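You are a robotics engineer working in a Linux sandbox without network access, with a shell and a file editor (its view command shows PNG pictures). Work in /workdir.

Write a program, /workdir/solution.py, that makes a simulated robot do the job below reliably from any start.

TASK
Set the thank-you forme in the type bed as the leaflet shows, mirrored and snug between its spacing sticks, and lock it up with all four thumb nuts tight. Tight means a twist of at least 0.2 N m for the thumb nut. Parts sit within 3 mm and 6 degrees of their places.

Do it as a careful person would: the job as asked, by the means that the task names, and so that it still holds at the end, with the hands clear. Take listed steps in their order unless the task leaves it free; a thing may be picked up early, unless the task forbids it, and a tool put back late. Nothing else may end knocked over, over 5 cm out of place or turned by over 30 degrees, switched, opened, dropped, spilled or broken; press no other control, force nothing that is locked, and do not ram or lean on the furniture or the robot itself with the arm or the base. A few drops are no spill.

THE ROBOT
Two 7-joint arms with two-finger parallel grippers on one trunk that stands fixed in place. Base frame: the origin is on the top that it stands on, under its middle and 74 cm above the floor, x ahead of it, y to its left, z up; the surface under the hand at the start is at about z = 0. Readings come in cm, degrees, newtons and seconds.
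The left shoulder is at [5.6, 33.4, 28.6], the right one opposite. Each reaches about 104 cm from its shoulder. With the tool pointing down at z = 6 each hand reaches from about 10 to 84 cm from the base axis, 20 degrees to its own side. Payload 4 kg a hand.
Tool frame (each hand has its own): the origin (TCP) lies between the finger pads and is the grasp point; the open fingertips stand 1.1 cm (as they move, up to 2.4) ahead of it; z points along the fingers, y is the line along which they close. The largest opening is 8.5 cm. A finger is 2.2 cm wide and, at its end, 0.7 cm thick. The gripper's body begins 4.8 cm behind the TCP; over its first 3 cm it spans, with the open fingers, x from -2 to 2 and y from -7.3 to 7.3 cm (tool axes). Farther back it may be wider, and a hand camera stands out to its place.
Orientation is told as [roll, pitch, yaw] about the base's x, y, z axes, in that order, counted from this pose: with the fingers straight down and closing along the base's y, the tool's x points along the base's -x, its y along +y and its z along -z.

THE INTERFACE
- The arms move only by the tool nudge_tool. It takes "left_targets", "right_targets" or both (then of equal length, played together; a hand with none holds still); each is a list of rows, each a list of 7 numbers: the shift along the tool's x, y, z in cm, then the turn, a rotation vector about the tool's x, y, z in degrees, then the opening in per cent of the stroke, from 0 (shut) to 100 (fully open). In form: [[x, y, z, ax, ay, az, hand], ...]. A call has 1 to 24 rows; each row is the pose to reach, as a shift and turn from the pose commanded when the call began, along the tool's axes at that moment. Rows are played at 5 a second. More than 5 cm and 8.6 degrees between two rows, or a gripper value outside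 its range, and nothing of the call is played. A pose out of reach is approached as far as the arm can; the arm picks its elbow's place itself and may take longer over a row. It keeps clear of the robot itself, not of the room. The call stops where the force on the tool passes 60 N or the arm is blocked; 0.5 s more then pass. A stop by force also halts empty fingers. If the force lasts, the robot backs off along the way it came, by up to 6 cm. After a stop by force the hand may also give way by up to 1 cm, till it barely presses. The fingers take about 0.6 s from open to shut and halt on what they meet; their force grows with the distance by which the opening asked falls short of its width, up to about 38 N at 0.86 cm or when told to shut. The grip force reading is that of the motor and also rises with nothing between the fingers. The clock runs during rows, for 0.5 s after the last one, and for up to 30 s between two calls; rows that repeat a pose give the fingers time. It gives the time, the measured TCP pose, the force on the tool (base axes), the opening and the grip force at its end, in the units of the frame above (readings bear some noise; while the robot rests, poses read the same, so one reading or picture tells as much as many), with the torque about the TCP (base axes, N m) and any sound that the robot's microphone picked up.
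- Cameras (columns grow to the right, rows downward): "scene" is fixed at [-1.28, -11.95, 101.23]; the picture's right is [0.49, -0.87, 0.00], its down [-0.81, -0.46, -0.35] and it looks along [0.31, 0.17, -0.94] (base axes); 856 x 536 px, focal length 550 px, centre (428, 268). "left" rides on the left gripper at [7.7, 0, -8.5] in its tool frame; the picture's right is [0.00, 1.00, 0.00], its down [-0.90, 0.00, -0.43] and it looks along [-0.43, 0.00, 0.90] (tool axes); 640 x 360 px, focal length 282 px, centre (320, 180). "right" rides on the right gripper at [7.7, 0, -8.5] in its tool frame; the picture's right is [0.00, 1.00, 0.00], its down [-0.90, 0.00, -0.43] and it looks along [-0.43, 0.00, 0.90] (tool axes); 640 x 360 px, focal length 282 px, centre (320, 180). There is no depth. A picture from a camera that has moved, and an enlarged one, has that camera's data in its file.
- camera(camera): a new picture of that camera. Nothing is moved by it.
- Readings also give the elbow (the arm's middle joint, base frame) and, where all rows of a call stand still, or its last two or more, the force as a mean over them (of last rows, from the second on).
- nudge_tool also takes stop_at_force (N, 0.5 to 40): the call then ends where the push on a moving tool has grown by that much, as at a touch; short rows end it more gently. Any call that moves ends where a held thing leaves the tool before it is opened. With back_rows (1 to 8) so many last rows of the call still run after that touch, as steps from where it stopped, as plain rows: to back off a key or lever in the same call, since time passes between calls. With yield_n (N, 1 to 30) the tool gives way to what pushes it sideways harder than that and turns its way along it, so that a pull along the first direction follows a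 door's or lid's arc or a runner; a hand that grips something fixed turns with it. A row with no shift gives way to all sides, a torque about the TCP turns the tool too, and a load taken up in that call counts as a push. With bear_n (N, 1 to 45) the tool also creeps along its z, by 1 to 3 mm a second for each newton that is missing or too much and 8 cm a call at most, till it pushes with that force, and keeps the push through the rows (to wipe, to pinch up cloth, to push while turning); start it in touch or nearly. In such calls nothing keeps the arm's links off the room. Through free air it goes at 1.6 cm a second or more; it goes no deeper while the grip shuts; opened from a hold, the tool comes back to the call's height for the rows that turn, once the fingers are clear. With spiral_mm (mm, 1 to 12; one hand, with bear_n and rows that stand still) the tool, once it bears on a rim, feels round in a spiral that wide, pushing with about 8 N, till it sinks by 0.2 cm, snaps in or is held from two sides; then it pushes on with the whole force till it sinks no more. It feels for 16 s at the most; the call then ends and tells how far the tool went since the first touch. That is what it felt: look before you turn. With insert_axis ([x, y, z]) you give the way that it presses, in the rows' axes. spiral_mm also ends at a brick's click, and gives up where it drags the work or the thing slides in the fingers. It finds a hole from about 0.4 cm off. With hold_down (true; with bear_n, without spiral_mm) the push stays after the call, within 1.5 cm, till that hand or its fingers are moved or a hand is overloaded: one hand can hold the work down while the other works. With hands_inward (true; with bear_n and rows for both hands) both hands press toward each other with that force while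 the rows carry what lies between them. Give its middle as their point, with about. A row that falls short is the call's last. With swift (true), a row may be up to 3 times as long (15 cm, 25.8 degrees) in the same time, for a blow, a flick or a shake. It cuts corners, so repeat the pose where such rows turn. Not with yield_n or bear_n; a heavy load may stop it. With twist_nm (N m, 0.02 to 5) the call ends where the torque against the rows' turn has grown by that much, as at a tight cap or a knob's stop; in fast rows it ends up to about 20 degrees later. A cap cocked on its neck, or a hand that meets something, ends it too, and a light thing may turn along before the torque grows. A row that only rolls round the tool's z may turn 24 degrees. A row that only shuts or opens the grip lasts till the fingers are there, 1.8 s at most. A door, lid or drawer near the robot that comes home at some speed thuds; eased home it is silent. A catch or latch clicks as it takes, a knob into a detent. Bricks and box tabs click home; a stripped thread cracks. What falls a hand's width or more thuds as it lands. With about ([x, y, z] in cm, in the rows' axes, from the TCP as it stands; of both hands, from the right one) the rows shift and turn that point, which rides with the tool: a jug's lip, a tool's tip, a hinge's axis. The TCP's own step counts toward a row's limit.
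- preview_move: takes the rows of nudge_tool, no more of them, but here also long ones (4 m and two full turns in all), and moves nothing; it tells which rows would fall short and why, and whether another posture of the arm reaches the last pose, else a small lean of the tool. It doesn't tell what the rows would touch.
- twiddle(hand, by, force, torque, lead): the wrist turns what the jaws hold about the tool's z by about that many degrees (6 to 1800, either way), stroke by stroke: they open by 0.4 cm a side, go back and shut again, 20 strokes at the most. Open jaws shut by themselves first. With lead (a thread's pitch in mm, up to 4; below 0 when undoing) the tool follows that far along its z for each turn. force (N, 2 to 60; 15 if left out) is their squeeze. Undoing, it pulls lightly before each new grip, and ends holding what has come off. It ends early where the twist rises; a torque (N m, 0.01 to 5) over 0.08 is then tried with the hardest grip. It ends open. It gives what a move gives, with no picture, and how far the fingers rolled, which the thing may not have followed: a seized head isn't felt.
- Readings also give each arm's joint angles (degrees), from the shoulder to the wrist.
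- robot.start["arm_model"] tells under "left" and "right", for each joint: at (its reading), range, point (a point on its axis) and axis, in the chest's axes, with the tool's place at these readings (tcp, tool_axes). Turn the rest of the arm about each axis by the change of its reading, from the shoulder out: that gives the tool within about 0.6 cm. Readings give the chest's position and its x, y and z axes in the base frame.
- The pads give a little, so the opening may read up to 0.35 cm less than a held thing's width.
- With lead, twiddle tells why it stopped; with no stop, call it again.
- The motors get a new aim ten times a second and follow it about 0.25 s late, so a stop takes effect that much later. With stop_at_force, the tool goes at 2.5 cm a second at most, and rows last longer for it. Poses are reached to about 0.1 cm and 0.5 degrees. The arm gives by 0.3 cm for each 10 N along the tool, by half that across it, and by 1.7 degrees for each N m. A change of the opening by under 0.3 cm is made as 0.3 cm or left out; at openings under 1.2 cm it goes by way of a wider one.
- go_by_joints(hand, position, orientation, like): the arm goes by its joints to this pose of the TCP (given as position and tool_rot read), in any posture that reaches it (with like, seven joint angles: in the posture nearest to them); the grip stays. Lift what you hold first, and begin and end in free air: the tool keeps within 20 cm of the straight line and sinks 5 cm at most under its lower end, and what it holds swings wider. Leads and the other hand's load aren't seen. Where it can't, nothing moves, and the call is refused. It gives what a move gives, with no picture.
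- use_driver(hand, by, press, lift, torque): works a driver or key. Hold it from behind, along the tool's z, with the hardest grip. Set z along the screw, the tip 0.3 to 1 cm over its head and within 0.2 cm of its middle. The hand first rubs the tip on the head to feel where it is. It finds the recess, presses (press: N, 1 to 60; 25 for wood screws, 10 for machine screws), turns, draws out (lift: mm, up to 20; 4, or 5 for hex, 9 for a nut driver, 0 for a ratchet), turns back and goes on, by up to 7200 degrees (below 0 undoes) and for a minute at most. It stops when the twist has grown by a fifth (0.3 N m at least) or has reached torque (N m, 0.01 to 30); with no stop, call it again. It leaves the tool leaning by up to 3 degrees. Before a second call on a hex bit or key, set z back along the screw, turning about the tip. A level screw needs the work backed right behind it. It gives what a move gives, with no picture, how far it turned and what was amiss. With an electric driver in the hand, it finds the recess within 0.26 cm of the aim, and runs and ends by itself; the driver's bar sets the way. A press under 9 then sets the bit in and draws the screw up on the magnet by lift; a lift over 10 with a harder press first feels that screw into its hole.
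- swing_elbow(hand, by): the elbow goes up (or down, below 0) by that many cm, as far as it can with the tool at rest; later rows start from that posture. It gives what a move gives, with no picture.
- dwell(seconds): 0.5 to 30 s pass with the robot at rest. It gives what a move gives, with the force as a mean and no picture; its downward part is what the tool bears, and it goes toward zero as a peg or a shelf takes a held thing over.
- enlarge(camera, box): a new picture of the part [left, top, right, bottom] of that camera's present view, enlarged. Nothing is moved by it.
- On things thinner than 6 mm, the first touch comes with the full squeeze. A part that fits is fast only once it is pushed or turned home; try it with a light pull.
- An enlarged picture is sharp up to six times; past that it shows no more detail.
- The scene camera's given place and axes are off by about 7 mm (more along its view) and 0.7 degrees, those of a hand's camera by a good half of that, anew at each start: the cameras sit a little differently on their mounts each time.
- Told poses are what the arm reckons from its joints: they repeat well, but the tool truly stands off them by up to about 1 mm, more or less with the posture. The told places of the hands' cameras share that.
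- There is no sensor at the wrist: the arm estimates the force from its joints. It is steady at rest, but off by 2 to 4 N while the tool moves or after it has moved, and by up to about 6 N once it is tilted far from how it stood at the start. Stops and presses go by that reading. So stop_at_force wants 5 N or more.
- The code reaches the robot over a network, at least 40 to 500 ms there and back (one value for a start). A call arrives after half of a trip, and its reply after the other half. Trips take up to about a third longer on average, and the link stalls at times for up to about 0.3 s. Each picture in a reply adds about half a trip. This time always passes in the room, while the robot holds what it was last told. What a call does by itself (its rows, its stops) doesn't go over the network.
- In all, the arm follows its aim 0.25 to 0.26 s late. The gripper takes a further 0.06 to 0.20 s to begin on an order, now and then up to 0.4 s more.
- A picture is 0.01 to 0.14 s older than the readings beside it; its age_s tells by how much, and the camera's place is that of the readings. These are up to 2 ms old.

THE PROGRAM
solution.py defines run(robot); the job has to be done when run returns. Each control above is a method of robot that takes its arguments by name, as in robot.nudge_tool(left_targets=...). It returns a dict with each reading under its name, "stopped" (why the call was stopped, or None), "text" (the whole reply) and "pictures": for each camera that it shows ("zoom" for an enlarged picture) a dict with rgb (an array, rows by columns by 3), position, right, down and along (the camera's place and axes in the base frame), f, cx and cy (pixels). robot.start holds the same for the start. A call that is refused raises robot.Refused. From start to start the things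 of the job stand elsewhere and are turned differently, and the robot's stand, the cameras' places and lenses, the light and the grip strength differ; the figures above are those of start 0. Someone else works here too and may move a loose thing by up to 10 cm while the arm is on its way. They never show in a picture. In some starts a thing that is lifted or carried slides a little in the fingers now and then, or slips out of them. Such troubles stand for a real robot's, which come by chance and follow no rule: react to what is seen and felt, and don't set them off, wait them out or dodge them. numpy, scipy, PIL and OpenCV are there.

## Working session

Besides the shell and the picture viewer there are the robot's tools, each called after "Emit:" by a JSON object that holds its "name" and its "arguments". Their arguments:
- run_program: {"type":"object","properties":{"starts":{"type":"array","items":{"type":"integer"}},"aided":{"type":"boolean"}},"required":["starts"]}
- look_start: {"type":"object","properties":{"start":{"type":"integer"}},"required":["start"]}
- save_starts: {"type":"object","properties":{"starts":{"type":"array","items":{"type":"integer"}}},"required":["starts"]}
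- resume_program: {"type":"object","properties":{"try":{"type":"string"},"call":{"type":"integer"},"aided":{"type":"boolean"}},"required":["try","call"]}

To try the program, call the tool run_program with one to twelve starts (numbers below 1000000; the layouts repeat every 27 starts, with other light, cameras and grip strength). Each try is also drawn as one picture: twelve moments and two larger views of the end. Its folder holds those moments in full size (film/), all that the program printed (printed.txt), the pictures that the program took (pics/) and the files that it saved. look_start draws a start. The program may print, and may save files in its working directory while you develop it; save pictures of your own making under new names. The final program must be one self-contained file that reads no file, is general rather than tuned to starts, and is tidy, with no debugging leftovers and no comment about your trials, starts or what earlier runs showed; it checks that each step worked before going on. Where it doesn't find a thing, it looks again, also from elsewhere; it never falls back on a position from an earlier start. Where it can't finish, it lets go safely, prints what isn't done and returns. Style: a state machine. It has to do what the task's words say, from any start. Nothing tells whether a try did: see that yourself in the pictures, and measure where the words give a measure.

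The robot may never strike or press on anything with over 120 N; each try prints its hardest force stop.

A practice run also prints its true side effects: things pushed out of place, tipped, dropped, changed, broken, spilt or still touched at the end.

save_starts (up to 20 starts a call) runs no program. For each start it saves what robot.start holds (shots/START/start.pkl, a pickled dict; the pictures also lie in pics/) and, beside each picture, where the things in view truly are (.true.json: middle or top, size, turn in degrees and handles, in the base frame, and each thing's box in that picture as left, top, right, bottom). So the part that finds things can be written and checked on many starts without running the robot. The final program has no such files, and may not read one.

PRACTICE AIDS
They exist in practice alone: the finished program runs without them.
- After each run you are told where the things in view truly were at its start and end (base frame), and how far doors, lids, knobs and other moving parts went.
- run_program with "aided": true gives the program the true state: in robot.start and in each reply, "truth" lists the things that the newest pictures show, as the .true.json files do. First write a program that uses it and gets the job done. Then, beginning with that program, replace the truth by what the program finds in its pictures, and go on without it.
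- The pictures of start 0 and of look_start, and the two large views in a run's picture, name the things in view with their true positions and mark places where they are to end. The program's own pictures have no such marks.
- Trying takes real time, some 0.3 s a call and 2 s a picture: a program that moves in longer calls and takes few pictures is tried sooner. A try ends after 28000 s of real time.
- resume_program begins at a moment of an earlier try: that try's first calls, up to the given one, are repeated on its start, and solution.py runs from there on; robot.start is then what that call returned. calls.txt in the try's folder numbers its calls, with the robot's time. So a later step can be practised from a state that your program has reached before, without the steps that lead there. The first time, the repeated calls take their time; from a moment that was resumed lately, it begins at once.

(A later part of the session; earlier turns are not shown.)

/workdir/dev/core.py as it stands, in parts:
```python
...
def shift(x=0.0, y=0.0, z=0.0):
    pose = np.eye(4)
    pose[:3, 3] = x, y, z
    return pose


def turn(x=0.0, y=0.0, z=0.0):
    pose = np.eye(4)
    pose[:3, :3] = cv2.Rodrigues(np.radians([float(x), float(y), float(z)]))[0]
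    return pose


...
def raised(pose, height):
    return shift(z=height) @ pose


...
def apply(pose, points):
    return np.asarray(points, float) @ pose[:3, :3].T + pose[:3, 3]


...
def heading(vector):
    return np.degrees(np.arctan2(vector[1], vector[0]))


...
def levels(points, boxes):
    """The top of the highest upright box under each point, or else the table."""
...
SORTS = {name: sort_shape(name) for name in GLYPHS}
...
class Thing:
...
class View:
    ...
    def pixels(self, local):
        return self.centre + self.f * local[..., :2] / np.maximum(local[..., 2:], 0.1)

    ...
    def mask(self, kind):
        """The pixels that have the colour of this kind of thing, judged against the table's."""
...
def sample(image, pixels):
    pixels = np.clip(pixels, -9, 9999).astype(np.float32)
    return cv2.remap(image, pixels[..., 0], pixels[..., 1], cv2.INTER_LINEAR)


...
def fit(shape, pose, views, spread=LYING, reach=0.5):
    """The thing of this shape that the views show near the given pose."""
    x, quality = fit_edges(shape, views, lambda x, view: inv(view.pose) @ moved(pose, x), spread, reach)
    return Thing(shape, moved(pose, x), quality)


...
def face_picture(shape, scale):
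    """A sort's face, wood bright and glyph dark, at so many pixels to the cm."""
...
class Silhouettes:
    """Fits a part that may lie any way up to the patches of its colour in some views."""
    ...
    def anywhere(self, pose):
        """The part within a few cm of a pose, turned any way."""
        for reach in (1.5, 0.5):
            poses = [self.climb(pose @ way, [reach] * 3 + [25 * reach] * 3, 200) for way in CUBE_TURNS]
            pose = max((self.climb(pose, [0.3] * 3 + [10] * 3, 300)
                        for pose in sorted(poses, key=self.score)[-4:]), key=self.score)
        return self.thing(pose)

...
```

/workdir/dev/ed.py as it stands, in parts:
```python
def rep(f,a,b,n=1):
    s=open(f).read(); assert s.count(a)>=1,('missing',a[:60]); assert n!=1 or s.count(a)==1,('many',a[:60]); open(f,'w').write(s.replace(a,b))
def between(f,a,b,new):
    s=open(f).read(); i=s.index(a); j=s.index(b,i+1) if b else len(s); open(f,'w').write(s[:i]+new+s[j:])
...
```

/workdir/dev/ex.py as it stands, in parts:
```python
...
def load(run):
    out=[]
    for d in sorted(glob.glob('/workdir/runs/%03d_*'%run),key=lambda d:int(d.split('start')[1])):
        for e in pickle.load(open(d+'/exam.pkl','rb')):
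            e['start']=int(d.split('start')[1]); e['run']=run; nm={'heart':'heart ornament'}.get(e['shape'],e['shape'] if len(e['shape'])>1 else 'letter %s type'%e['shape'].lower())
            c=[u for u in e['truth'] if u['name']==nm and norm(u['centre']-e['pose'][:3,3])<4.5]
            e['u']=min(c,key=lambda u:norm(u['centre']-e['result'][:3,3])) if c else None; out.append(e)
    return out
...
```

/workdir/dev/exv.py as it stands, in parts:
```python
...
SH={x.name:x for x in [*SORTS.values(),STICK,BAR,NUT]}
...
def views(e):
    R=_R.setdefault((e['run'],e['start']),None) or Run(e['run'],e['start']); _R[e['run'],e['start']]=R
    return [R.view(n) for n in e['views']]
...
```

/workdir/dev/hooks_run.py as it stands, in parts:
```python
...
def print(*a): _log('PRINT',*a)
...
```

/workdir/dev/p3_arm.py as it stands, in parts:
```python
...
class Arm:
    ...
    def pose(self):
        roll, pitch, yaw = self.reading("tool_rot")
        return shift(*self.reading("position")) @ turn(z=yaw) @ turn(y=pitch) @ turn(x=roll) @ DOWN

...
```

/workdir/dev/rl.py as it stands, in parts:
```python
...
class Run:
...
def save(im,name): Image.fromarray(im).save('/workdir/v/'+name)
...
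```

```bash
cd /workdir/dev && ls && cat mk.sh hooks.py hooks_run.py ed.py && cat dry.sh dry.py
```

```text
cal0.npy
core.py
cs.py
cs2.py
dry.py
dry.sh
e.py
e1.py
e2.py
e3.py
e4.py
ed.py
ex.py
exv.py
hooks.py
hooks_run.py
hooks_survey.py
lay.pkl
lay.py
lib0.py
m1.py
m2.py
m3.py
mc1.py
mc2.py
mc3.py
meas.py
mk.sh
mkinj.py
mont.py
old12
old13
p1_model.py
p2_vision.py
p3_arm.py
p4_job.py
rl.py
sl.sh
slides.py
sm.py
t1.py
t2.py
t3.py
t4.py
why.py
x1.py
x2.py
x3.py
x4.py
x_inj.py
cd /workdir/dev; cat p1_model.py p2_vision.py p3_arm.py p4_job.py > core.py
if [ "$1" = final ]; then cp core.py ../solution.py; else cat core.py hooks.py hooks_run.py $@ > ../solution.py; fi
python3 -c "import ast;ast.parse(open('/workdir/solution.py').read())"

# ================= development harness =================
import time as _time, pickle as _pickle, traceback as _tb
_LOG=open('log.txt','w',buffering=1); _VIEWS=[]; _N=[0]; _TRUTH=[None]; _HELD=[None]; _STATE=['']; _SNAP={}
def _log(*a): _LOG.write(' '.join(map(str,a))+'\n')
def _p(T): return '(%.2f %.2f %.2f y%.1f t%.1f)'%(*T[:3,3],heading(T[:,0]),np.degrees(np.arccos(np.clip(abs(T[2,2]),0,1))))
_call=Rig.call
def _call2(self,control,**a):
    t=_time.time(); _N[0]+=1
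    try: r=_call(self,control,**a)
    except Trouble as e: _N[0]-=1; _log('   refused',e); raise
    if r.get('truth'): _TRUTH[0]=r['truth']
    h=a.get('hand') or a.get('camera') or ('left' if 'left_targets' in a else 'right')
    if 'left_position' in r:
        _log('   #%d %s %s n%d'%(_N[0],control[:5],h[0],len(a.get(h+'_targets',[]))),{k:v for k,v in a.items() if 'targets' not in k and k!='hand'} or '',*[str(r[h+'_'+k]).replace(' ','') for k in('position','tool_rot','wrist_force','finger_gap')],'q',np.round(r[h+'_joint angles']).astype(int)[[2,3,5,6]],'t%.0f'%r['clock'],(r['stopped'] or '')[:90],{k:v for k,v in r.items() if not k.startswith(('left','right','chest','truth','text','pictures','stopped','clock'))} or '')
        arm=self.arms[h=='right']
        if arm.opening==0 and _TRUTH[0] and _JOB[0].thing is not None and _STATE[0] not in('push_stick','tamp','drag'):
            if _STATE[0]=='pick' and arm.holding:
                c=_JOB[0].thing.pose[:3,3]; ds=[norm(c-u['centre']) for u in _TRUTH[0]]; k=int(np.argmin(ds)); _HELD[0]=_TRUTH[0][k]['name'] if ds[k]<1.2 else None
            us=[u for u in r.get('truth') or [] if u['name']==_HELD[0]]
            if us:
                u=min(us,key=lambda u:norm(u['centre']-arm.pose[:3,3])); _log('    H',apply(inv(arm.pose),u['centre']).round(2).tolist(),'tilt',u['tilt'],'at',u['centre'],'F',r[h+'_gripper_force'])
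    return r
Rig.call=_call2
_look=Arm.look
def _look2(self,points=None):
    v=_look(self,points); v.n=_N[0]
    _VIEWS.append(dict(n=_N[0],arm=self.name,gap=self.gap,err=self.mount_error,col=v.table_colour,tool=self.pose,truth=_TRUTH[0],bed=_JOB[0].bed)); _log('   #%d look'%_N[0],self.name,'f%.0f'%v.f)
    return v
Arm.look=_look2
_JOB=[None]
def _cmp(t):
    if not _TRUTH[0]: return ''
    b=min(_TRUTH[0],key=lambda u:norm(np.array(u['centre'])-t.pose[:3,3]))
    d=t.pose[:3,3]-b['centre']
    return '' if norm(d)>2 else '~%s d(%.2f %.2f %.2f) y%.0f tilt%d'%(b['name'].replace('letter ','')[:7],*d,wrap(heading(t.pose[:,0])-b['yaw']-180),b['tilt'])
def _t(t): return '%s %s q%.2f %s'%(t.shape.name,_p(t.pose),t.quality,_cmp(t))
_T0=_time.time(); _EXAM=[]; _INJECT=[0]; _SKIP=[False]
def print(*a): _log('PRINT',*a)
def _snapshot(j,name):
    L=lambda a:None if a is None else np.asarray(a).tolist()
    return dict(state=name,bed=L(j.bed),case=j.case and L(j.case.pose),arm=j.arm.name,arms=[(a.opening,a.parked,L(a.mount_error),L(a.table_colour)) for a in j.rig.arms],
        slots=[(bool(s.filled),bool(s.tight),bool(s.doubted)) for s in j.slots],slot=j.slot and j.slots.index(j.slot),things=[(t.shape.name,L(t.pose)) for t in j.things],
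        missing=j.missing and (j.missing[0].name,L(j.missing[1])),jammed=bool(j.jammed),leaflet=(L(j.leaflet[0]),float(j.leaflet[1])))
def _restore(j,s,look=True):
    A=lambda a:None if a is None else np.array(a)
    SH={x.name:x for x in [*SORTS.values(),STICK,BAR,NUT]}
    j.bed=A(s['bed']); j.case=s['case'] and Thing(CASE,A(s['case'])); j.arm=j.rig.arms[s['arm']=='right']
    j.leaflet=(A(s['leaflet'][0]),s['leaflet'][1]); j.rig.learn_room(j.bed,*j.leaflet)
    for a,(o,p,m,c) in zip(j.rig.arms,s['arms']): a.opening,a.parked,a.mount_error,a.table_colour=o,p,A(m),A(c)
    for x,v in zip(j.slots,s['slots']): x.filled,x.tight,x.doubted=v
    j.slot=None if s['slot'] is None else j.slots[s['slot']]; j.things=[Thing(SH[n],A(p)) for n,p in s['things']]
    j.missing=s['missing'] and (SH[s['missing'][0]],A(s['missing'][1])); j.jammed=s['jammed']
    def first():
        for spot in SURVEY[1:4]: j.scan(apply(j.bed,(*spot,0)),34,30,False)
        del j.find_bed
        return getattr(j,s['state'])
    j.find_bed=first
_RESUME=None
def _dump():
    _pickle.dump(_VIEWS,open('views.pkl','wb')); _pickle.dump(_SNAP,open('snap.pkl','wb')); _pickle.dump(_EXAM,open('exam.pkl','wb'))
_carry=Job.carry; _DROPPED=set(); _RNG=[None]
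def _carry2(self):
    rng=_RNG[0]
    if self.slot not in _DROPPED and self.in_bed(self.transfer.goal):
        _DROPPED.add(self.slot)
        if rng.random()<_INJECT[0]:
            arm,shape,grip=self.arm,self.thing.shape,self.transfer.grip; goal=Thing(shape,self.transfer.goal)
            arm.load=apply(grip.held,shape.corners); arm.line(raised(arm.pose,CARRY_HEIGHT-self.thing.foot),step=1.2)
            way=arm.route(raised(grip.tool(goal.pose),CARRY_HEIGHT-goal.foot)); poses=[p for a,b in zip(way,way[1:]) for p in arm.sweep(a,b,2.5)]
            u=min(1,rng.uniform(0,1.15)); arm.play(poses[:max(1,int(u*len(poses)))])
            tumble=rng.random()<0.5 and shape is not BAR and not self.in_bed(arm.pose,3)
            if tumble:
                for a in (50,-50,40,-40):
                    p=raised(arm.pose@(turn(x=a) if shape is STICK else turn(y=a)),1.5)
                    if arm.reaches(p,2): arm.fly(p); break
            arm.set_fingers(grip.width+1.2); self.rig.call('dwell',seconds=0.5); arm.set_fingers(0)
            _log('INJECTED',self.slot.label,'u%.2f'%u,'tumble',tumble,'bed',(inv(self.bed)@arm.pose)[:2,3].round(1))
            raise Trouble('injected drop')
    return _carry(self)
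Job.carry=_carry2
_tighten=Job.tighten
def _tighten2(self):
    if not _SKIP[0]: return _tighten(self)
    self.slot.tight=True
    return self.accept
Job.tighten=_tighten2
def _wrap(name):
    f=getattr(Job,name)
    def g(self,*a,**k):
        _log('STATE',name,self.slot.label if self.slot else '','#%d real %.0f'%(_N[0],_time.time()-_T0))
        _STATE[0]=name
        if name in('choose','search','survey','inspect'): _SNAP[_N[0]]=_snapshot(self,name)
        if name=='accept': _dump()
        if _time.time()-_T0>_LIMIT: raise RuntimeError('development time limit')
        r=f(self,*a,**k)
        if name=='calibrate':
            _log(' leaflet',_p(self.leaflet[0]),self.leaflet[1]); _log(' bed',_p(self.bed),*[(between(np.eye(4),a.mount_error).round(2).tolist(),a.table_colour.round(2)) for a in self.rig.arms])
        if name in('survey','search'):
            _log(' case',self.case and _p(self.case.pose),'found',sorted(t.shape.name[-5:] for t in self.things))
            for t in self.things:
                if name=='survey' or t.shape is self.missing[0]: _log('  thing',_t(t))
        if name=='choose' and r==self.approach:
            t=self.transfer; _log(' plan',self.thing.shape.name,t.arm.name,t.finish.__name__,'cost %.0f w%.1f open %.1f'%(t.grip.cost,t.grip.width,t.opening),_p(t.grip.taking(self.thing.pose)),'->',_p(t.goal),'lean',_p(t.grip.tool(t.goal))[-6:])
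        return r
    g.__name__=name; setattr(Job,name,g)
_LIMIT=4200
for _n in 'find_bed find_leaflet calibrate survey choose search approach pick carry put_down drag slide_sort push_stick tamp lay_bar start_nut tighten check accept inspect recover finish'.split():
    _wrap(_n)
_fe=fit_edges
def fit_edges(shape,views,lp,spread,reach):
    import sys
    x,q=_fe(shape,views,lp,spread,reach); f=sys._getframe(1); names=[]
    while f and len(names)<5: names.append(f.f_code.co_name); f=f.f_back
    who=[n for n in names if n in('measure_hold','calibrate','look_at_bed','sees_placed')]
    if who: _log('  fit',who[0],shape.name,np.round(x,2).tolist(),'q%.2f'%q)
    return x,q
_sa=Job.see_again
def _sa2(self,view,thing):
    r=_sa(self,view,thing); _log(' seen',r and _t(r)); return r
Job.see_again=_sa2
_mh=Job.measure_hold
def _mh2(self):
    _mh(self); _log(' hold',_t(Thing(self.thing.shape,self.arm.pose@self.transfer.grip.held)))
Job.measure_hold=_mh2
def _wrap_sil(name):
    f=getattr(Silhouettes,name)
    def g(self,pose):
        t0=_time.time(); r=f(self,pose); j=_JOB[0]
        _log(' silhouette',name,[v.n for v in self.views],'from',_p(pose),'->',_t(r),'up',r.pose[2,:3].round(2),'%.0fs'%(_time.time()-t0))
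        _EXAM.append(dict(how=name,shape=self.shape.name,pose=pose,views=[v.n for v in self.views],known=[(t.shape.name,t.pose) for t in j.known()],supports=self.supports,result=r.pose,q=r.quality,truth=_TRUTH[0]))
        return r
    setattr(Silhouettes,name,g)
_wrap_sil('near'); _wrap_sil('anywhere')
def _setup(robot): pass
def run(robot):
    job=_JOB[0]=Job(robot)
    _RNG[0]=np.random.default_rng(int(abs(sum(robot.start['left_position']))*100)+int(_T0)//3600)
    _setup(robot)
    if _RESUME: _restore(job,_RESUME)
    try: job.run()
    except Exception: _log(_tb.format_exc())
    if job.bed is not None: _log('BED',job.bed[0,3],job.bed[1,3],heading(job.bed[:,0]))
    _log('END real %.0f'%(_time.time()-_T0))
    _dump()
def rep(f,a,b,n=1):
    s=open(f).read(); assert s.count(a)>=1,('missing',a[:60]); assert n!=1 or s.count(a)==1,('many',a[:60]); open(f,'w').write(s.replace(a,b))
def between(f,a,b,new):
    s=open(f).read(); i=s.index(a); j=s.index(b,i+1) if b else len(s); open(f,'w').write(s[:i]+new+s[j:])
M,V,A,J='p1_model.py','p2_vision.py','p3_arm.py','p4_job.py'
export OMP_NUM_THREADS=1 OPENBLAS_NUM_THREADS=1; python3 ${1:-dry.py} 0 1 2 3 4 5 6 7 8 9 > /tmp/a.txt 2>&1 & python3 ${1:-dry.py} 10 11 12 13 14 15 16 17 18 19 > /tmp/b.txt 2>&1; wait; cat /tmp/a.txt /tmp/b.txt
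from core import *
import core,pickle,sys,time
LAY=pickle.load(open('lay.pkl','rb')); SH={x.name:x for x in [*SORTS.values(),STICK,BAR,NUT]}
class Fake:
    class Refused(Exception): pass
    def __init__(s,k):
        s.start=pickle.load(open('/workdir/shots/%d/start.pkl'%k,'rb')); s.start.pop('pictures'); s.r=dict(s.start); s.rows=0; s.minc=99; s.minup=9
    def nudge_tool(s,**a):
        h='left' if 'left_targets' in a else 'right'; arm=s.job.rig.arms[h=='right']; P=arm.pose; last=P; roll=arm.roll
        for row in a[h+'_targets']:
            p=P@motion(row); w=between(last,p); last=p; s.rows+=1
            if norm(w[:3])>5 or norm(w[3:])>8.6: raise s.Refused('row too long %s'%w.round(1))
            st=arm.stance(p); roll+=wrap(st[5]-roll); c=arm.clearance(p); s.at=s.rows if c<s.minc else s.at; s.minc=min(s.minc,c); s.upat=s.rows if links(st)[0][0]/42<s.minup else s.upat; s.minup=min(s.minup,links(st)[0][0]/42)
            if abs(roll)>175: print('   ROLL',roll)
        r=s.r=dict(s.r); r[h+'_position']=p[:3,3]; r[h+'_tool_rot']=Rotation.from_matrix((p@inv(DOWN))[:3,:3]).as_euler('xyz',degrees=True)
        r[h+'_joint angles']=[0]*6+[-arm.side*roll]; r[h+'_elbow']=arm.shoulder+apply(turn(z=st[0]),links(st)[0]); r['stopped']=None
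        r[h+'_finger_gap']=row[6]*.085 or (s.job.transfer.grip.width if s.hold else 0)
        return r
    def swing_elbow(s,**a): return s.r
    def dwell(s,**a): return s.r
    def twiddle(s,**a): return dict(s.r,stopped='torque asked')
class FV:
    def __init__(s,pose=None): s.pose=pose
    def mask(s,k): return np.ones((9,9),np.uint8)
    def project(s,p): return np.full((len(p),2),4.)
def make(k):
    f=Fake(k); j=f.job=Job(f); bed,case,T=LAY[k]; f.hold=True
    if bed is None: bed=shift(*case[:2,3])@turn(z=45)@shift(-36,-5)
    j.bed=bed; j.case=Thing(CASE,case); j.leaflet=(find_leaflet(View(pickle.load(open('/workdir/shots/%d/start.pkl'%k,'rb'))['pictures']['scene']),bed)[0]@shift(-20*(k==12)),1); j.rig.learn_room(j.bed,*j.leaflet)
    j.things=[Thing(SH[n],p.copy()) for n,p in T if abs(p[1,3])<70 and not(n=='thumb nut' and p[1,3]>40)]; j.survey_views=[FV()]
    for a in j.rig.arms: a.look=lambda p=None,a=a:FV(a.pose@CAMERA)
    j.look_at_bed=lambda:True; j.see_again=lambda v,t:Thing(t.shape,t.pose); j.measure_hold=lambda:None; j.sees_placed=lambda s:True
    return f,j
def drive(f,j,until=lambda:False):
    st=j.next_step; ev=[]
    while st and not until():
        if st==j.search and j.thing and j.transfer and j.transfer.finish==j.drag:
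            ev.append('DRAG%s'%j.transfer.goal[:2,3].round()); j.things.append(Thing(j.thing.shape,j.transfer.goal)); j.transfer=None; st=j.next_step
        if st==j.search:
            if j.thing: ev.append('NOPLAN %s %s'%(j.slot.label,j.thing.pose[:3,3].round()))
            j.slot.filled=j.slot.tight=True; st=j.next_step
        if st==j.approach:
            t=j.transfer; lean=np.degrees(np.arccos(min(1,-t.grip.taking(j.thing.pose)[2,2]))); l2=np.degrees(np.arccos(min(1,-t.grip.tool(t.goal)[2,2])))
            if not j.in_bed(t.goal) or lean>1 or t.opening-t.grip.width<1.3 and t.finish!=j.slide_sort: ev.append('%s:%s%d%s%s'%(j.thing.shape.name[-3:],t.arm.name[0],round(lean),'' if j.in_bed(t.goal) else '>%d'%round(l2),'' if t.opening-t.grip.width>1.3 else '(%.1f)'%(t.opening-t.grip.width)))
        try: st=st()
        except Trouble as e: ev.append('TROUBLE %s %s %s'%(st.__name__,j.slot.label,e)); break
    return ev
if __name__=='__main__':
  for k in map(int,sys.argv[1:]):
    t0=time.time(); f,j=make(k); ev=[]; n=[]
    for a in j.rig.arms: a.park()
    def fe(sh,views,*a): n.append(len(views)); raise StopIteration
    for arm in j.rig.arms[::-1]:
        core.fit_edges=fe; A=j.rig.arms
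        class L(list):
            def __getitem__(s,i): return [arm] if isinstance(i,slice) else list.__getitem__(s,i)
        j.rig.arms=L(A)
        try: j.calibrate()
        except StopIteration: pass
        j.rig.arms=A
    for sp in SURVEY:
        try: j.look_at(apply(j.bed,(*sp,0)),34)
        except Trouble as e: ev.append('survey %s %s'%(apply(j.bed,(*sp,0))[:2].round(),str(e)[:12]))
    ev+=drive(f,j)
    print(k,n,'rows',f.rows,'minc %.1f@%d up %.2f@%d t%.0f'%(f.minc,f.at,f.minup,f.upat,time.time()-t0),'park',[a.pose[:2,3].round().tolist() for a in j.rig.arms][1],*ev,flush=True)
```

```bash
cd /workdir/dev && cat ex.py exv.py rl.py t2.py sm.py sl.sh mkinj.py; ls /workdir /workdir/runs 2>/dev/null | head -80; nproc; free -g
```

```text
import pickle,glob,sys,numpy as np
from core import *
def load(run):
    out=[]
    for d in sorted(glob.glob('/workdir/runs/%03d_*'%run),key=lambda d:int(d.split('start')[1])):
        for e in pickle.load(open(d+'/exam.pkl','rb')):
            e['start']=int(d.split('start')[1]); e['run']=run; nm={'heart':'heart ornament'}.get(e['shape'],e['shape'] if len(e['shape'])>1 else 'letter %s type'%e['shape'].lower())
            c=[u for u in e['truth'] if u['name']==nm and norm(u['centre']-e['pose'][:3,3])<4.5]
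            e['u']=min(c,key=lambda u:norm(u['centre']-e['result'][:3,3])) if c else None; out.append(e)
    return out
if __name__=='__main__':
    E=load(int(sys.argv[1]))
    for s in sorted({e['start'] for e in E}):
        for real in (1,0):
            L=[e for e in E if e['start']==s and bool(e['u'])==real]
            if L: print(s,'real ' if real else 'false',' '.join('%s%s%d%s'%(e['shape'][-3:],'.' if e['how']=='near' else ':',100*e['q'],'/%d'%e['u']['tilt'] if real and e['u']['tilt']>3 else '') for e in L[:22]),len(L))
from rl import *
from ex import load
SH={x.name:x for x in [*SORTS.values(),STICK,BAR,NUT]}
_R={}
def views(e):
    R=_R.setdefault((e['run'],e['start']),None) or Run(e['run'],e['start']); _R[e['run'],e['start']]=R
    return [R.view(n) for n in e['views']]
def tile(v,sh,pose,size=200,mask=True):
    px=v.project(apply(pose,sh.corners)); c=px.mean(0); h=max(np.ptp(px,axis=0).max()*0.62,20)
    Mx=np.array([[size/2/h,0,-(c[0]-h)*size/2/h],[0,size/2/h,-(c[1]-h)*size/2/h]])
    W=lambda a:cv2.warpAffine(a,Mx,(size,size))
    im=W(v.rgb.astype(np.uint8)); p=W(v.paint(np.zeros_like(v.clear),[Thing(sh,pose)])*255)>127
    ed=cv2.morphologyEx(p.astype(np.uint8),cv2.MORPH_GRADIENT,np.ones((2,2)))>0
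    if not mask: im[ed]=(255,0,255); return im
    m=np.dstack([W(v.mask(sh.kind)*170+v.clear*50)]*3); m[ed]=(255,0,255)
    return np.vstack([im,m])
def sheet(es,name,size=170):
    T=[tile(v,SH[e['shape']],e['result'],size) for e in es for v in views(e)]
    while len(T)%9: T.append(T[0]*0)
    save(np.vstack([np.hstack(T[i:i+9]) for i in range(0,len(T),9)]),name)
if __name__=='__main__':
    E=load(13); f=lambda s,n,k=0:[e for e in E if e['start']==s and e['shape'].endswith(n) and e['how']=='anywhere'][k]
    sheet([f(1,'ick'),f(2,'ick'),f(10,'ick'),f(0,'nut'),f(4,'nut'),f(8,'nut',3),f(6,'nut'),f(7,'bar',3),f(11,'bar',1)],'a.png')
import glob,json,pickle,numpy as np,cv2,os
from PIL import Image
from core import *
from mont import mont
class Run:
    def __init__(s,n,st='*'):
        s.dir=glob.glob('/workdir/runs/%03d_start%s'%(n,st))[0]
        s.meta=pickle.load(open(s.dir+'/views.pkl','rb'))
        fs=sorted((f for f in glob.glob(s.dir+'/pics/*.png') if '/000_' not in f),key=lambda f:int(os.path.basename(f).split('_')[0]))
        s.f={m['n']:f for m,f in zip(s.meta,fs)}; s.m={m['n']:m for m in s.meta}
    def view(s,n,err=None,col=None):
        m=s.m[n]; p=json.load(open(s.f[n][:-4]+'.json')); p['rgb']=np.array(Image.open(s.f[n]).convert('RGB'))
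        c=m['col'] if col is None else col
        return View(p,m['gap'],m['err'] if err is None else err,c)
def draw(view,items,scale=1,img=None):
    im=cv2.resize(view.rgb.astype(np.uint8) if img is None else img,None,fx=scale,fy=scale,interpolation=cv2.INTER_CUBIC)
    for shape,pose,*c in items:
        local=inv(view.pose)@pose
        points, along, face, other_face, outward, contrast = shape.edges.transpose(1, 0, 2)
        sight = inv(local)[:3, 3] - points
        shown = ((sight * face).sum(1) > 0) != ((sight * other_face).sum(1) > 0)
        for u,v in (view.pixels(apply(local,points[shown]))+0.5)*scale-0.5:
            if 0<=u<im.shape[1] and 0<=v<im.shape[0]: im[int(round(v))%im.shape[0],int(round(u))%im.shape[1]]=c[0] if c else (0,255,0)
    return im
def save(im,name): Image.fromarray(im).save('/workdir/v/'+name)
def marks(view,shape,pose,reach,scale=4,margin=25):
    local=inv(view.pose)@pose
    pts,found,normal,real,_=find_edges(shape,view,local,reach)
    px=view.pixels(apply(local,pts)); lo=np.maximum(px.min(0)-margin,0).astype(int); hi=(px.max(0)+margin).astype(int)
    im=cv2.resize(view.rgb[lo[1]:hi[1],lo[0]:hi[0]].astype(np.uint8),None,fx=scale,fy=scale,interpolation=cv2.INTER_CUBIC)
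    P=lambda p:tuple(np.round((p-lo+.5)*scale-.5).astype(int).tolist())
    for p,f,ok in zip(px,found,real):
        cv2.circle(im,P(p),1,(0,255,0),-1); cv2.circle(im,P(f),2,(0,255,255) if ok else (255,0,255),1)
    return im
from exv import *
E=load(13); f=lambda s,n,k=0:[e for e in E if e['start']==s and e['shape'].endswith(n) and e['how']=='anywhere'][k]
for key in [(1,'ick'),(3,'ick'),(5,'ick'),(9,'ick',1),(10,'ick'),(10,'ick',7),(0,'nut'),(0,'nut',1),(4,'nut'),(4,'nut',1),(5,'nut'),(5,'nut',1),(6,'nut'),(6,'nut',2),(7,'bar',0),(7,'bar',3),(8,'bar')]:
    e=f(*key); V=views(e); sh=SH[e['shape']]; r=e['result']; out=[]
    base=shift(*r[:2,3])@turn(z=heading(r[:,0]))
    for R in {'stick':[turn(),turn(x=90)],'nut':[turn(),turn(x=180)],'bar':[turn(),turn(z=180)]}[sh.kind]:
        p=base@R; p=raised(p,levels(apply(p,.85*sh.body),e['supports']).max()-Thing(sh,p).foot)
        t=fit(sh,p,V,(1,1,.05,.05,.05,10),.7); t2=fit(sh,t.pose,V,(.3,.3,.5,10,10,10),.3)
        out.append('z%.2f q%.2f %s free z%.2f t%.0f q%.2f'%(t.pose[2,3],t.quality,[round(fit(sh,t.pose,[v]).quality,2) for v in V],t2.pose[2,3],norm(between(t.pose,t2.pose)[3:]),t2.quality))
    print(key,' | '.join(out))
import sys,re,glob
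run=sys.argv[1]; starts=sys.argv[2:] or sorted((d.split('start')[1] for d in glob.glob('/workdir/runs/%03d_*'%int(run))),key=int)
AB=dict(choose='',approach='a',pick='p',carry='c',put_down='d',slide_sort='s',push_stick='u',check='k',accept='',search='S',recover='R',inspect='I',tamp='T',lay_bar='b',start_nut='n',tighten='t',drag='D',finish='F',find_bed='f',find_leaflet='',calibrate='C',survey='V')
for s in starts:
    out=[]; cur=None; tr={}
    for l in open('/workdir/runs/%03d_start%s/log.txt'%(int(run),s)):
        if l.startswith('STATE'):
            m=re.match(r'STATE (\w+) (.*)#(\d+)',l); lab=m[2].strip().replace('spacing ','').replace(' in line ','').replace('thumb ','').replace(' lock bar','').replace(' ','')
            if lab!=cur: cur=lab; out.append([lab,m[3],''])
            out[-1][2]+=AB.get(m[1],'?')
        elif l.startswith('INJECTED'): out[-1][2]+='*'
        elif l.startswith('PRINT') and 'injected' not in l:
            out[-1][2]+='!'; k=re.sub(r'stopped in row \d+ \(\w+ hand\): |; the commanded.*','',l[6:].strip())[:70]; tr[k]=tr.get(k,0)+1
        elif l.startswith(('Traceback','END')) or 'Error' in l: tr[l.strip()[:60]]=1
    print(s,' '.join('%s#%s:%s'%(a,n,q if len(q)<46 else q[:38]+'..'+q[-6:]) for a,n,q in out if q not in('apcduk','apcdapsk','apcbk','apcnktk','apcnkt','fCV','Iapcbk')),'\n    ',tr)
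# sl.sh run from to : log lines between call numbers
awk -v a=$2 -v b=$3 '{if(match($0,/^   #[0-9]+/)){n=substr($0,5,RLENGTH-4)+0}} n>=a&&n<=b' /workdir/runs/$1/log.txt | sed -e 's/; the commanded pose.*//' -e 's/stopped in row/ST/' -e "s/'stop_at_force'/F/" -e 's/the force on the tool changed by as much as was asked.*/touch/' | cut -c1-${4:-190}
# usage: mkinj.py prob start start ...  -> x_inj.py
import sys,pickle
S=[pickle.load(open('/workdir/shots/%s/start.pkl'%k,'rb')) for k in sys.argv[2:]]
open('x_inj.py','w').write('''
def _setup(robot):
    if any(norm(np.subtract(p,robot.start['left_position']+robot.start['right_position']))<0.3 for p in %r): _INJECT[0]=%s; _SKIP[0]=True; _log('INJECTING')
'''%([list(s['left_position'])+list(s['right_position']) for s in S],sys.argv[1]))
/workdir:
dev
pics
runs
shots
solution.py
start0
v

/workdir/runs:
002_start0
003_start0
004_start0
005_start0
006_start1
006_start10
006_start13
006_start4
007_start0
008_start0
009_start0
010_start0
011_start0
012_start0
012_start1
012_start2
012_start3
012_start4
012_start5
012_start6
012_start7
013_start0
013_start1
013_start10
013_start11
013_start2
013_start3
013_start4
013_start5
013_start6
013_start7
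013_start8
013_start9
2
               total        used        free      shared  buff/cache   available
Mem:               3           0           3           0           0           3
Swap:              0           0           0
```

```bash
cd /workdir/dev && python3 - <<'E'
from ed import *
rep('dry.py',"        j.rig.arms=A\n","        j.rig.arms=A; core.fit_edges=fit_edges\n")
E
sh mk.sh; time sh dry.sh
```

```text
0 [6, 6] rows 3211 minc 1.9@2509 up 0.22@39 t18 park [16.0, -60.0] N:r5 art:r15
1 [6, 6] rows 2973 minc 0.8@2319 up 0.24@27 t22 park [35.0, -33.0] survey [-7. -1.] no camera ca ick:r0(0.6) bar:r13>10 nut:r25>25 nut:r20>20
2 [6, 6] rows 3241 minc 0.7@2509 up 0.17@2 t22 park [35.0, -33.0] bar:r21>20 nut:r20>20
3 [6, 6] rows 3184 minc 0.7@2068 up 0.21@257 t24 park [35.0, -28.0] ick:r5 bar:l25>25 nut:l30>30 nut:l10>10 nut:l15>15
4 [6, 6] rows 3442 minc 0.6@1071 up 0.18@10 t18 park [16.0, -60.0] N:r10 art:l5 art:l25 bar:r20>20 nut:r35>35
5 [6, 6] rows 3172 minc 0.4@488 up 0.22@328 t20 park [35.0, -33.0] bar:l10>10 nut:r5>5
6 [6, 6] rows 3169 minc 1.6@2431 up 0.23@311 t20 park [33.0, -43.0] bar:r0>0 nut:r10>10
7 [6, 6] rows 3082 minc 1.6@1297 up 0.11@2 t20 park [35.0, -33.0] ick:r5 H:l15 ick:r10 Y:l5 art:l5 ick:r10 nut:r5>5
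8 [6, 6] rows 3472 minc 0.6@2717 up 0.16@8 t19 park [16.0, -60.0] art:r5 bar:l30>30 DRAG[  9. -15.] bar:l15>15 nut:l5>5
9 [6, 6] rows 2758 minc 1.8@125 up 0.16@4 t13 park [33.0, -43.0] H:l15 art:l5 Y:l5 ick:l5
10 [6, 6] rows 2959 minc 0.6@2165 up 0.25@324 t15 park [33.0, -43.0] H:l5 art:l5 art:l5 ick:r20 nut:l20>20
11 [6, 6] rows 2882 minc 0.6@2344 up 0.20@334 t18 park [33.0, -43.0] bar:l13>10 nut:l15>15
12 [6, 6] rows 3145 minc -1.3@2990 up 0.15@212 t21 park [31.0, -18.0] survey [-6.  8.] no camera ca ick:r5 bar:r10>10 nut:l15>15 nut:r10>10 nut:r15>15
13 [6, 6] rows 3147 minc 0.7@2108 up 0.21@39 t17 park [16.0, -60.0] art:r5 art:r10 ick:r30 nut:r25>25
14 [6, 6] rows 2802 minc 0.9@2593 up 0.18@284 t15 park [35.0, -33.0] ick:l30
15 [6, 6] rows 2981 minc 0.7@1177 up 0.16@156 t21 park [33.0, -23.0] survey [-9. 10.] no camera ca ick:r15 bar:l15>15 nut:r15>15
16 [6, 6] rows 2965 minc 0.7@2712 up 0.15@3 t17 park [16.0, -60.0] N:l5
17 [6, 6] rows 3372 minc 1.0@3032 up 0.22@14 t20 park [16.0, -60.0] N:r10 ick:r15 nut:l5>5 nut:r35>35
18 [6, 6] rows 3101 minc 1.6@2794 up 0.19@34 t18 park [16.0, -60.0] T:r5 nut:l10>10
19 [6, 6] rows 3077 minc 0.7@2963 up 0.23@16 t15 park [16.0, -60.0] T:r5 N:r5 K:r5 art:r15
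real	3m15.603s
user	6m10.817s
sys	0m0.269s
```

```bash
cd /workdir/dev && python3 - <<'E'
from ed import *
between(V,'        masks = {"bar": red > 0.55,','        return masks[kind]','''        table = (np.abs(red) < 0.1) & (np.abs(yellow) < 0.14) & (light > -0.6)
        masks = {"bar": red > 0.55,
                 "stick": (red < -0.33) & (yellow < -0.28),
                 "nut": (yellow > 0.55) & (red > 0.1) & (red < 0.55),
                 "sort": (yellow > 0.1) & (yellow < 0.5) & (red > 0) & (red < 0.09 + yellow / 2),
                 "maybe bar": (red > 0.35) & (yellow < 0.3),
                 "maybe stick": red < 0.35 * yellow - 0.1,
                 "maybe nut": yellow > 0.3,
                 "maybe sort": table,
                 "pale": (yellow > -0.06) & (red > -0.06) & (red < 0.2),
                 "bed": (red + yellow < -0.1) & (red > -0.33) & (light < -0.25),
                 "case": (red > 0.14) & (red < 0.55) & (yellow < 0.3),
                 "table": table}
''')
between(V,'        glare = [view.mask','\n    def votes','''        self.against = [view.clear & (1 - (sure | view.mask(f"maybe {shape.kind}")))
                        for view, sure in zip(views, self.sure)]
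''')
E
sh mk.sh; cat > t5.py <<'E'
from exv import *
import sys,time,pickle
E=[e for e in load(13) if e['how']=='anywhere' and SH[e['shape']].kind!='sort']
sel=[];cnt={}
for e in E:
    k=(e['start'],e['shape'],tuple(np.round(e['u']['centre'],0)) if e['u'] else tuple((e['pose'][:2,3]/4).round()))
    cnt[k]=cnt.get(k,0)+1
    if cnt[k]<=(2 if e['u'] else 1): sel.append(e)
part=int(sys.argv[1]); out=[]
for e in sel[part::2]:
    V=views(e); sh=SH[e['shape']]
    S=Silhouettes(sh,V,[Thing(SH[n],p) for n,p in e['known'] if SH[n].kind==sh.kind],e['supports'])
    t=S.anywhere(e['pose']); e['new']=t.pose; e['nq']=t.quality; out.append(e)
pickle.dump(out,open('/tmp/sil%d.pkl'%part,'wb'))
print(len(sel))
E
export OMP_NUM_THREADS=1; time (python3 t5.py 0 & python3 t5.py 1; wait)
```

```text
61
61
real	4m1.881s
user	7m47.574s
sys	0m0.308s
```

```bash
cd /workdir/dev && cat > t6.py <<'E'
from exv import *
import pickle
E=sorted(pickle.load(open('/tmp/sil0.pkl','rb'))+pickle.load(open('/tmp/sil1.pkl','rb')),key=lambda e:(e['u'] is None,e['shape'],e['start'],e['views'][0]))
pickle.dump(E,open('sil13.pkl','wb'))
tl=lambda p:np.degrees(np.arccos(np.clip(p[2,2],-1,1)))
for i,e in enumerate(E):
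    V=views(e); sh=SH[e['shape']]; r=e['new']; out=[]; u=e['u']
    base=shift(*r[:2,3])@turn(z=heading(r[:,0]))
    for R in {'stick':[turn(),turn(x=90)],'nut':[turn(),turn(x=180)],'bar':[turn(),turn(z=180)]}[sh.kind]:
        p=base@R; p=raised(p,levels(apply(p,.85*sh.body),e['supports']).max()-Thing(sh,p).foot)
        t=fit(sh,p,V,(1,1,.05,.05,.05,10),.7)
        out.append('z%.1f q%2d'%(t.pose[2,3],100*t.quality))
    t2=fit(sh,r,V,(.3,.3,.5,10,10,10),.4)
    print(i,e['start'],sh.kind,'sil q%2d z%.1f t%3d'%(100*e['nq'],r[2,3],tl(r)),'|',' | '.join(out),'| free q%2d z%.1f t%3d'%(100*t2.quality,t2.pose[2,3],tl(t2.pose)),'| true z%.1f t%d d%.1f'%(u['centre'][2],u['tilt'],norm(t2.pose[:2,3]-u['centre'][:2])) if u else '')
E
python3 t6.py
```

```text
0 0 bar sil q95 z1.8 t150 | z0.7 q27 | z0.7 q26 | free q94 z1.7 t150 | true z1.8 t30 d0.0
1 6 bar sil q98 z3.9 t179 | z3.9 q89 | z3.9 q63 | free q88 z3.9 t178 | true z4.0 t0 d0.0
2 7 bar sil q94 z0.7 t179 | z0.6 q97 | z0.6 q71 | free q97 z0.6 t179 | true z0.7 t0 d0.1
3 7 bar sil q93 z0.7 t  0 | z0.6 q84 | z0.6 q63 | free q85 z0.6 t  0 | true z0.7 t0 d0.2
4 7 bar sil q98 z2.0 t165 | z2.8 q25 | z2.7 q27 | free q90 z2.0 t164 | true z2.0 t16 d0.1
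5 7 bar sil q90 z0.7 t  0 | z0.6 q64 | z0.6 q90 | free q65 z0.6 t  0 | true z0.7 t0 d0.1
6 8 bar sil q93 z0.7 t179 | z0.6 q61 | z0.7 q87 | free q83 z0.6 t179 | true z0.7 t0 d0.0
7 8 bar sil q97 z2.4 t159 | z1.7 q20 | z1.7 q25 | free q95 z2.5 t158 | true z2.5 t21 d0.0
8 11 bar sil q77 z1.7 t179 | z1.6 q51 | z1.6 q66 | free q69 z1.6 t179 | true z1.7 t0 d0.1
9 11 bar sil q81 z1.7 t  0 | z1.7 q73 | z1.7 q59 | free q73 z1.6 t  0 | true z1.7 t0 d0.0
10 1 stick sil q71 z0.7 t179 | z0.7 q94 | z0.5 q47 | free q92 z0.6 t178 | true z0.7 t0 d0.1
11 1 stick sil q71 z0.8 t171 | z0.6 q96 | z0.6 q53 | free q97 z0.6 t178 | true z0.7 t0 d0.0
12 2 stick sil q79 z2.1 t 13 | z2.9 q41 | z2.8 q33 | free q90 z2.0 t 13 | true z2.2 t14 d0.0
13 2 stick sil q80 z2.1 t167 | z2.9 q39 | z2.8 q34 | free q88 z2.0 t166 | true z2.2 t14 d0.0
14 2 stick sil q-3 z1.7 t  0 | z3.2 q45 | z3.2 q31 | free q63 z1.5 t  1 | true z1.7 t0 d0.0
15 3 stick sil q75 z0.8 t 10 | z0.7 q93 | z0.6 q57 | free q93 z0.7 t  1 | true z0.7 t0 d0.1
16 3 stick sil q89 z0.8 t 13 | z0.8 q91 | z0.6 q58 | free q92 z0.8 t  0 | true z0.7 t0 d0.1
17 3 stick sil q-9 z1.7 t179 | z3.2 q36 | z3.1 q29 | free q49 z1.8 t162 | true z1.7 t0 d0.1
18 5 stick sil q72 z0.7 t179 | z0.7 q94 | z0.6 q48 | free q95 z0.6 t179 | true z0.7 t0 d0.0
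19 5 stick sil q73 z0.8 t168 | z0.7 q93 | z0.6 q50 | free q97 z0.7 t176 | true z0.7 t0 d0.0
20 6 stick sil q94 z2.5 t170 | z2.8 q42 | z2.7 q33 | free q84 z2.4 t173 | true z2.4 t6 d0.1
21 9 stick sil q87 z2.3 t 14 | z2.9 q51 | z2.8 q29 | free q92 z2.2 t 14 | true z2.3 t15 d0.1
22 9 stick sil q66 z0.8 t  7 | z0.7 q74 | z0.7 q53 | free q75 z0.7 t  1 | true z0.7 t0 d0.0
23 9 stick sil q65 z0.8 t  4 | z0.7 q73 | z0.7 q53 | free q73 z0.6 t  1 | true z0.7 t0 d0.0
24 10 stick sil q78 z0.8 t168 | z0.6 q87 | z0.6 q95 | free q86 z0.6 t177 | true z0.6 t90 d0.1
25 10 stick sil q84 z0.7 t  0 | z0.6 q68 | z0.6 q96 | free q71 z0.6 t  0 | true z0.6 t90 d0.1
26 10 stick sil q68 z0.8 t169 | z0.7 q95 | z0.6 q50 | free q94 z0.7 t178 | true z0.7 t0 d0.1
27 10 stick sil q68 z0.8 t168 | z0.7 q95 | z0.6 q50 | free q94 z0.7 t179 | true z0.7 t0 d0.1
28 10 stick sil q84 z0.7 t179 | z0.6 q72 | z0.6 q97 | free q84 z0.5 t173 | true z0.6 t90 d0.1
29 10 stick sil q85 z0.7 t179 | z0.6 q72 | z0.6 q97 | free q84 z0.5 t172 | true z0.6 t90 d0.1
30 5 nut sil q94 z3.6 t  3 | z3.7 q90 | z4.1 q81 | free q94 z3.7 t  0 | true z3.7 t0 d0.0
31 5 nut sil q93 z4.0 t130 | z3.6 q92 | z4.1 q84 | free q62 z4.2 t137 | true z3.7 t0 d0.2
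32 5 nut sil q88 z1.3 t 86 | z1.0 q32 | z1.2 q22 | free q63 z1.4 t 85 | true z1.3 t90 d0.1
33 8 nut sil q86 z1.3 t 90 | z0.9 q33 | z1.0 q25 | free q76 z1.2 t 90 | true z1.3 t90 d0.1
34 8 nut sil q85 z1.3 t 91 | z0.9 q32 | z1.1 q22 | free q75 z1.2 t 90 | true z1.3 t90 d0.1
35 7 bar sil q94 z0.7 t179 | z0.7 q63 | z0.7 q85 | free q87 z0.7 t179 
36 11 bar sil q 0 z5.7 t136 | z0.7 q19 | z0.6 q12 | free q 0 z5.7 t136 
37 11 bar sil q-56 z2.5 t 93 | z0.7 q 7 | z0.6 q 5 | free q15 z2.9 t 95 
38 11 bar sil q-56 z5.8 t 94 | z0.7 q 6 | z0.7 q 4 | free q15 z5.9 t 84 
39 11 bar sil q 0 z6.7 t 62 | z0.7 q 7 | z0.6 q 6 | free q 0 z6.7 t 62 
40 1 stick sil q67 z1.0 t 16 | z0.7 q70 | z0.6 q56 | free q69 z0.8 t  2 
41 1 stick sil q71 z0.7 t179 | z0.6 q94 | z0.6 q51 | free q90 z0.6 t177 
42 3 stick sil q66 z0.9 t  4 | z0.8 q91 | z0.6 q58 | free q91 z0.8 t  0 
43 9 stick sil q71 z0.9 t162 | z0.6 q77 | z0.6 q54 | free q75 z0.8 t163 
44 10 stick sil q80 z0.8 t  3 | z0.7 q93 | z0.6 q47 | free q94 z0.6 t  1 
45 10 stick sil q74 z0.8 t  9 | z0.7 q96 | z0.6 q49 | free q96 z0.7 t  1 
46 0 nut sil q92 z0.8 t  0 | z0.8 q92 | z1.3 q83 | free q93 z0.8 t  2 
47 4 nut sil q93 z0.8 t179 | z0.3 q54 | z0.8 q81 | free q82 z0.8 t178 
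48 4 nut sil q92 z0.8 t178 | z0.4 q59 | z0.8 q78 | free q81 z0.9 t175 
49 6 nut sil q95 z3.7 t  5 | z3.7 q77 | z4.2 q69 | free q80 z3.7 t  1 
50 6 nut sil q91 z4.2 t179 | z3.8 q83 | z4.3 q85 | free q85 z4.2 t178 
51 6 nut sil q94 z1.2 t156 | z0.7 q86 | z1.2 q84 | free q87 z1.3 t178 
52 8 nut sil q95 z3.2 t  9 | z4.7 q39 | z3.7 q74 | free q90 z3.1 t  1 
53 8 nut sil q79 z3.3 t 45 | z4.8 q29 | z3.7 q91 | free q46 z3.2 t 38 
54 8 nut sil q95 z3.6 t175 | z4.5 q19 | z3.7 q62 | free q87 z3.6 t176 
55 8 nut sil q97 z3.1 t  6 | z3.0 q91 | z3.6 q88 | free q92 z3.0 t  0 
56 8 nut sil q54 z3.6 t172 | z4.3 q25 | z3.7 q89 | free q96 z3.6 t178 
57 8 nut sil q67 z3.6 t134 | z3.2 q53 | z3.6 q86 | free q57 z3.7 t144 
58 11 nut sil q83 z3.5 t158 | z3.1 q79 | z3.6 q81 | free q83 z3.6 t176 
59 11 nut sil q87 z3.2 t  4 | z3.0 q85 | z3.5 q74 | free q83 z3.0 t  1 
60 11 nut sil q93 z0.8 t  0 | z0.8 q84 | z1.2 q64 | free q86 z0.8 t  1 
```

```bash
cd /workdir/dev && for s in 1 7 11; do grep -B3 "seen None" /workdir/runs/013_start$s/log.txt | grep look | awk '{printf "%s ",$1}' | cut -c1-200; echo; done; python3 sm.py 13 1 7 11 | cut -c1-500
```

```text
#79 fit #197 

#161 

fit #147 fit #185 fit #223 fit #261 fit #299 fit #337 #463 

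1 stick1#74:aSapcduk H1#181:apcdaSapsk stick3#485:SSSSSSSSSSSSSSSSF! 
     {'Not done: spacing stick 3, side lock bar, foot lock bar, thumb nut 1, ': 1, 'END real 2706': 1}
7 H1#125:SaSapcdapsk side#470:Iapc!RSapc!RSIapcdaapcbk foot#579:SSSSSSSSSSSSSSSSF! 
     {'carry: the held thing left the tool': 2, 'Not done: foot lock bar, thumb nut 1, thumb nut 2, thumb nut 3, thumb ': 1, 'END real 1875': 1}
11 H1#130:apcdaSaSaSaSaSaSapsk A1#381:Sapcdapsk K1#460:aSapcdapsk side#697:IapcbkS foot#785:apcdapcbk nut1#818:apcnktkSapcn!Rcdapcn!Rcdapcn!Rcdapcn!R..n!Rcda 
     {'start_nut: the thumb nut did not go onto its stud': 9, 'carry: the held thing left the tool': 1, 'pick: the fingers did not close squarely on the thumb nut': 1, 'Traceback (most recent call last):': 1, "if _time.time()-_T0>_LIMIT: raise RuntimeError('development ": 1, 'RuntimeError: development time limit': 1, 'END real 4220': 1}
```

```bash
cd /workdir/dev && cat > t7.py <<'E'
from exv import *
ims=[]
for st,n in [(1,197),(7,161),(11,147),(11,185)]:
    R=Run(13,st); v=R.view(n); u=[u for u in R.m[n]['truth'] if u['name']=='letter h type'][0]
    p=shift(*u['centre'])@turn(z=u['yaw']); t=fit(SORTS['H'],p,[v]); print(st,n,u['centre'],t.quality)
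    scale=9; radius=1.2
    ticks = np.arange(-radius - 2, radius + 2, 1 / scale)
    grid = np.stack([*np.meshgrid(ticks, ticks), np.zeros((len(ticks),) * 2)], -1)
    green = cv2.GaussianBlur(v.rgb[..., 1], (0, 0), 0.4 * v.f / v.pose[2, 3] / scale)
    px=v.pixels(apply(inv(v.pose)@t.pose@shift(z=1),grid)); plan=sample(green,px); patch=np.ones((18,18),np.uint8); c=len(ticks)//2
    print('  wood',cv2.blur(sample(v.mask('pale').astype(np.float32),px),(27,27))[c,c],'contrast',(cv2.erode(plan,patch)/cv2.dilate(plan,patch))[c,c],'clear',cv2.erode(sample(v.clear,px),patch)[c,c],'score',cv2.matchTemplate(plan,face_picture(SORTS['H'],9),cv2.TM_CCOEFF_NORMED).max())
    ims.append(np.vstack([cv2.resize(v.rgb.astype(np.uint8),(400,225)),cv2.resize(np.dstack([v.mask('pale')*170+v.clear*50]*3),(400,225))]))
save(np.hstack(ims),'a.png')
E
python3 t7.py
```

```text
1 197 [37.2, 12.8, 2.2] 0.7676133303596309
  wood 0.23821159 contrast 0.3857494 clear 1 score 0.5425822
7 161 [78.2, 48.6, 1.7] 0.8873894861820225
  wood 0.1810003 contrast 0.3108645 clear 0 score 0.42921355
11 147 [40.7, 9.3, 2.2] 0.7619787606576954
  wood 0.22838703 contrast 0.37904558 clear 1 score 0.4918711
11 185 [40.7, 9.3, 2.2] 0.8056339351506739
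  wood 0.2389564 contrast 0.37526757 clear 1 score 0.49239108/workdir/dev/t7.py:11: RuntimeWarning: invalid value encountered in divide
  print('  wood',cv2.blur(sample(v.mask('pale').astype(np.float32),px),(27,27))[c,c],'contrast',(cv2.erode(plan,patch)/cv2.dilate(plan,patch))[c,c],'clear',cv2.erode(sample(v.clear,px),patch)[c,c],'score',cv2.matchTemplate(plan,face_picture(SORTS['H'],9),cv2.TM_CCOEFF_NORMED).max())
```

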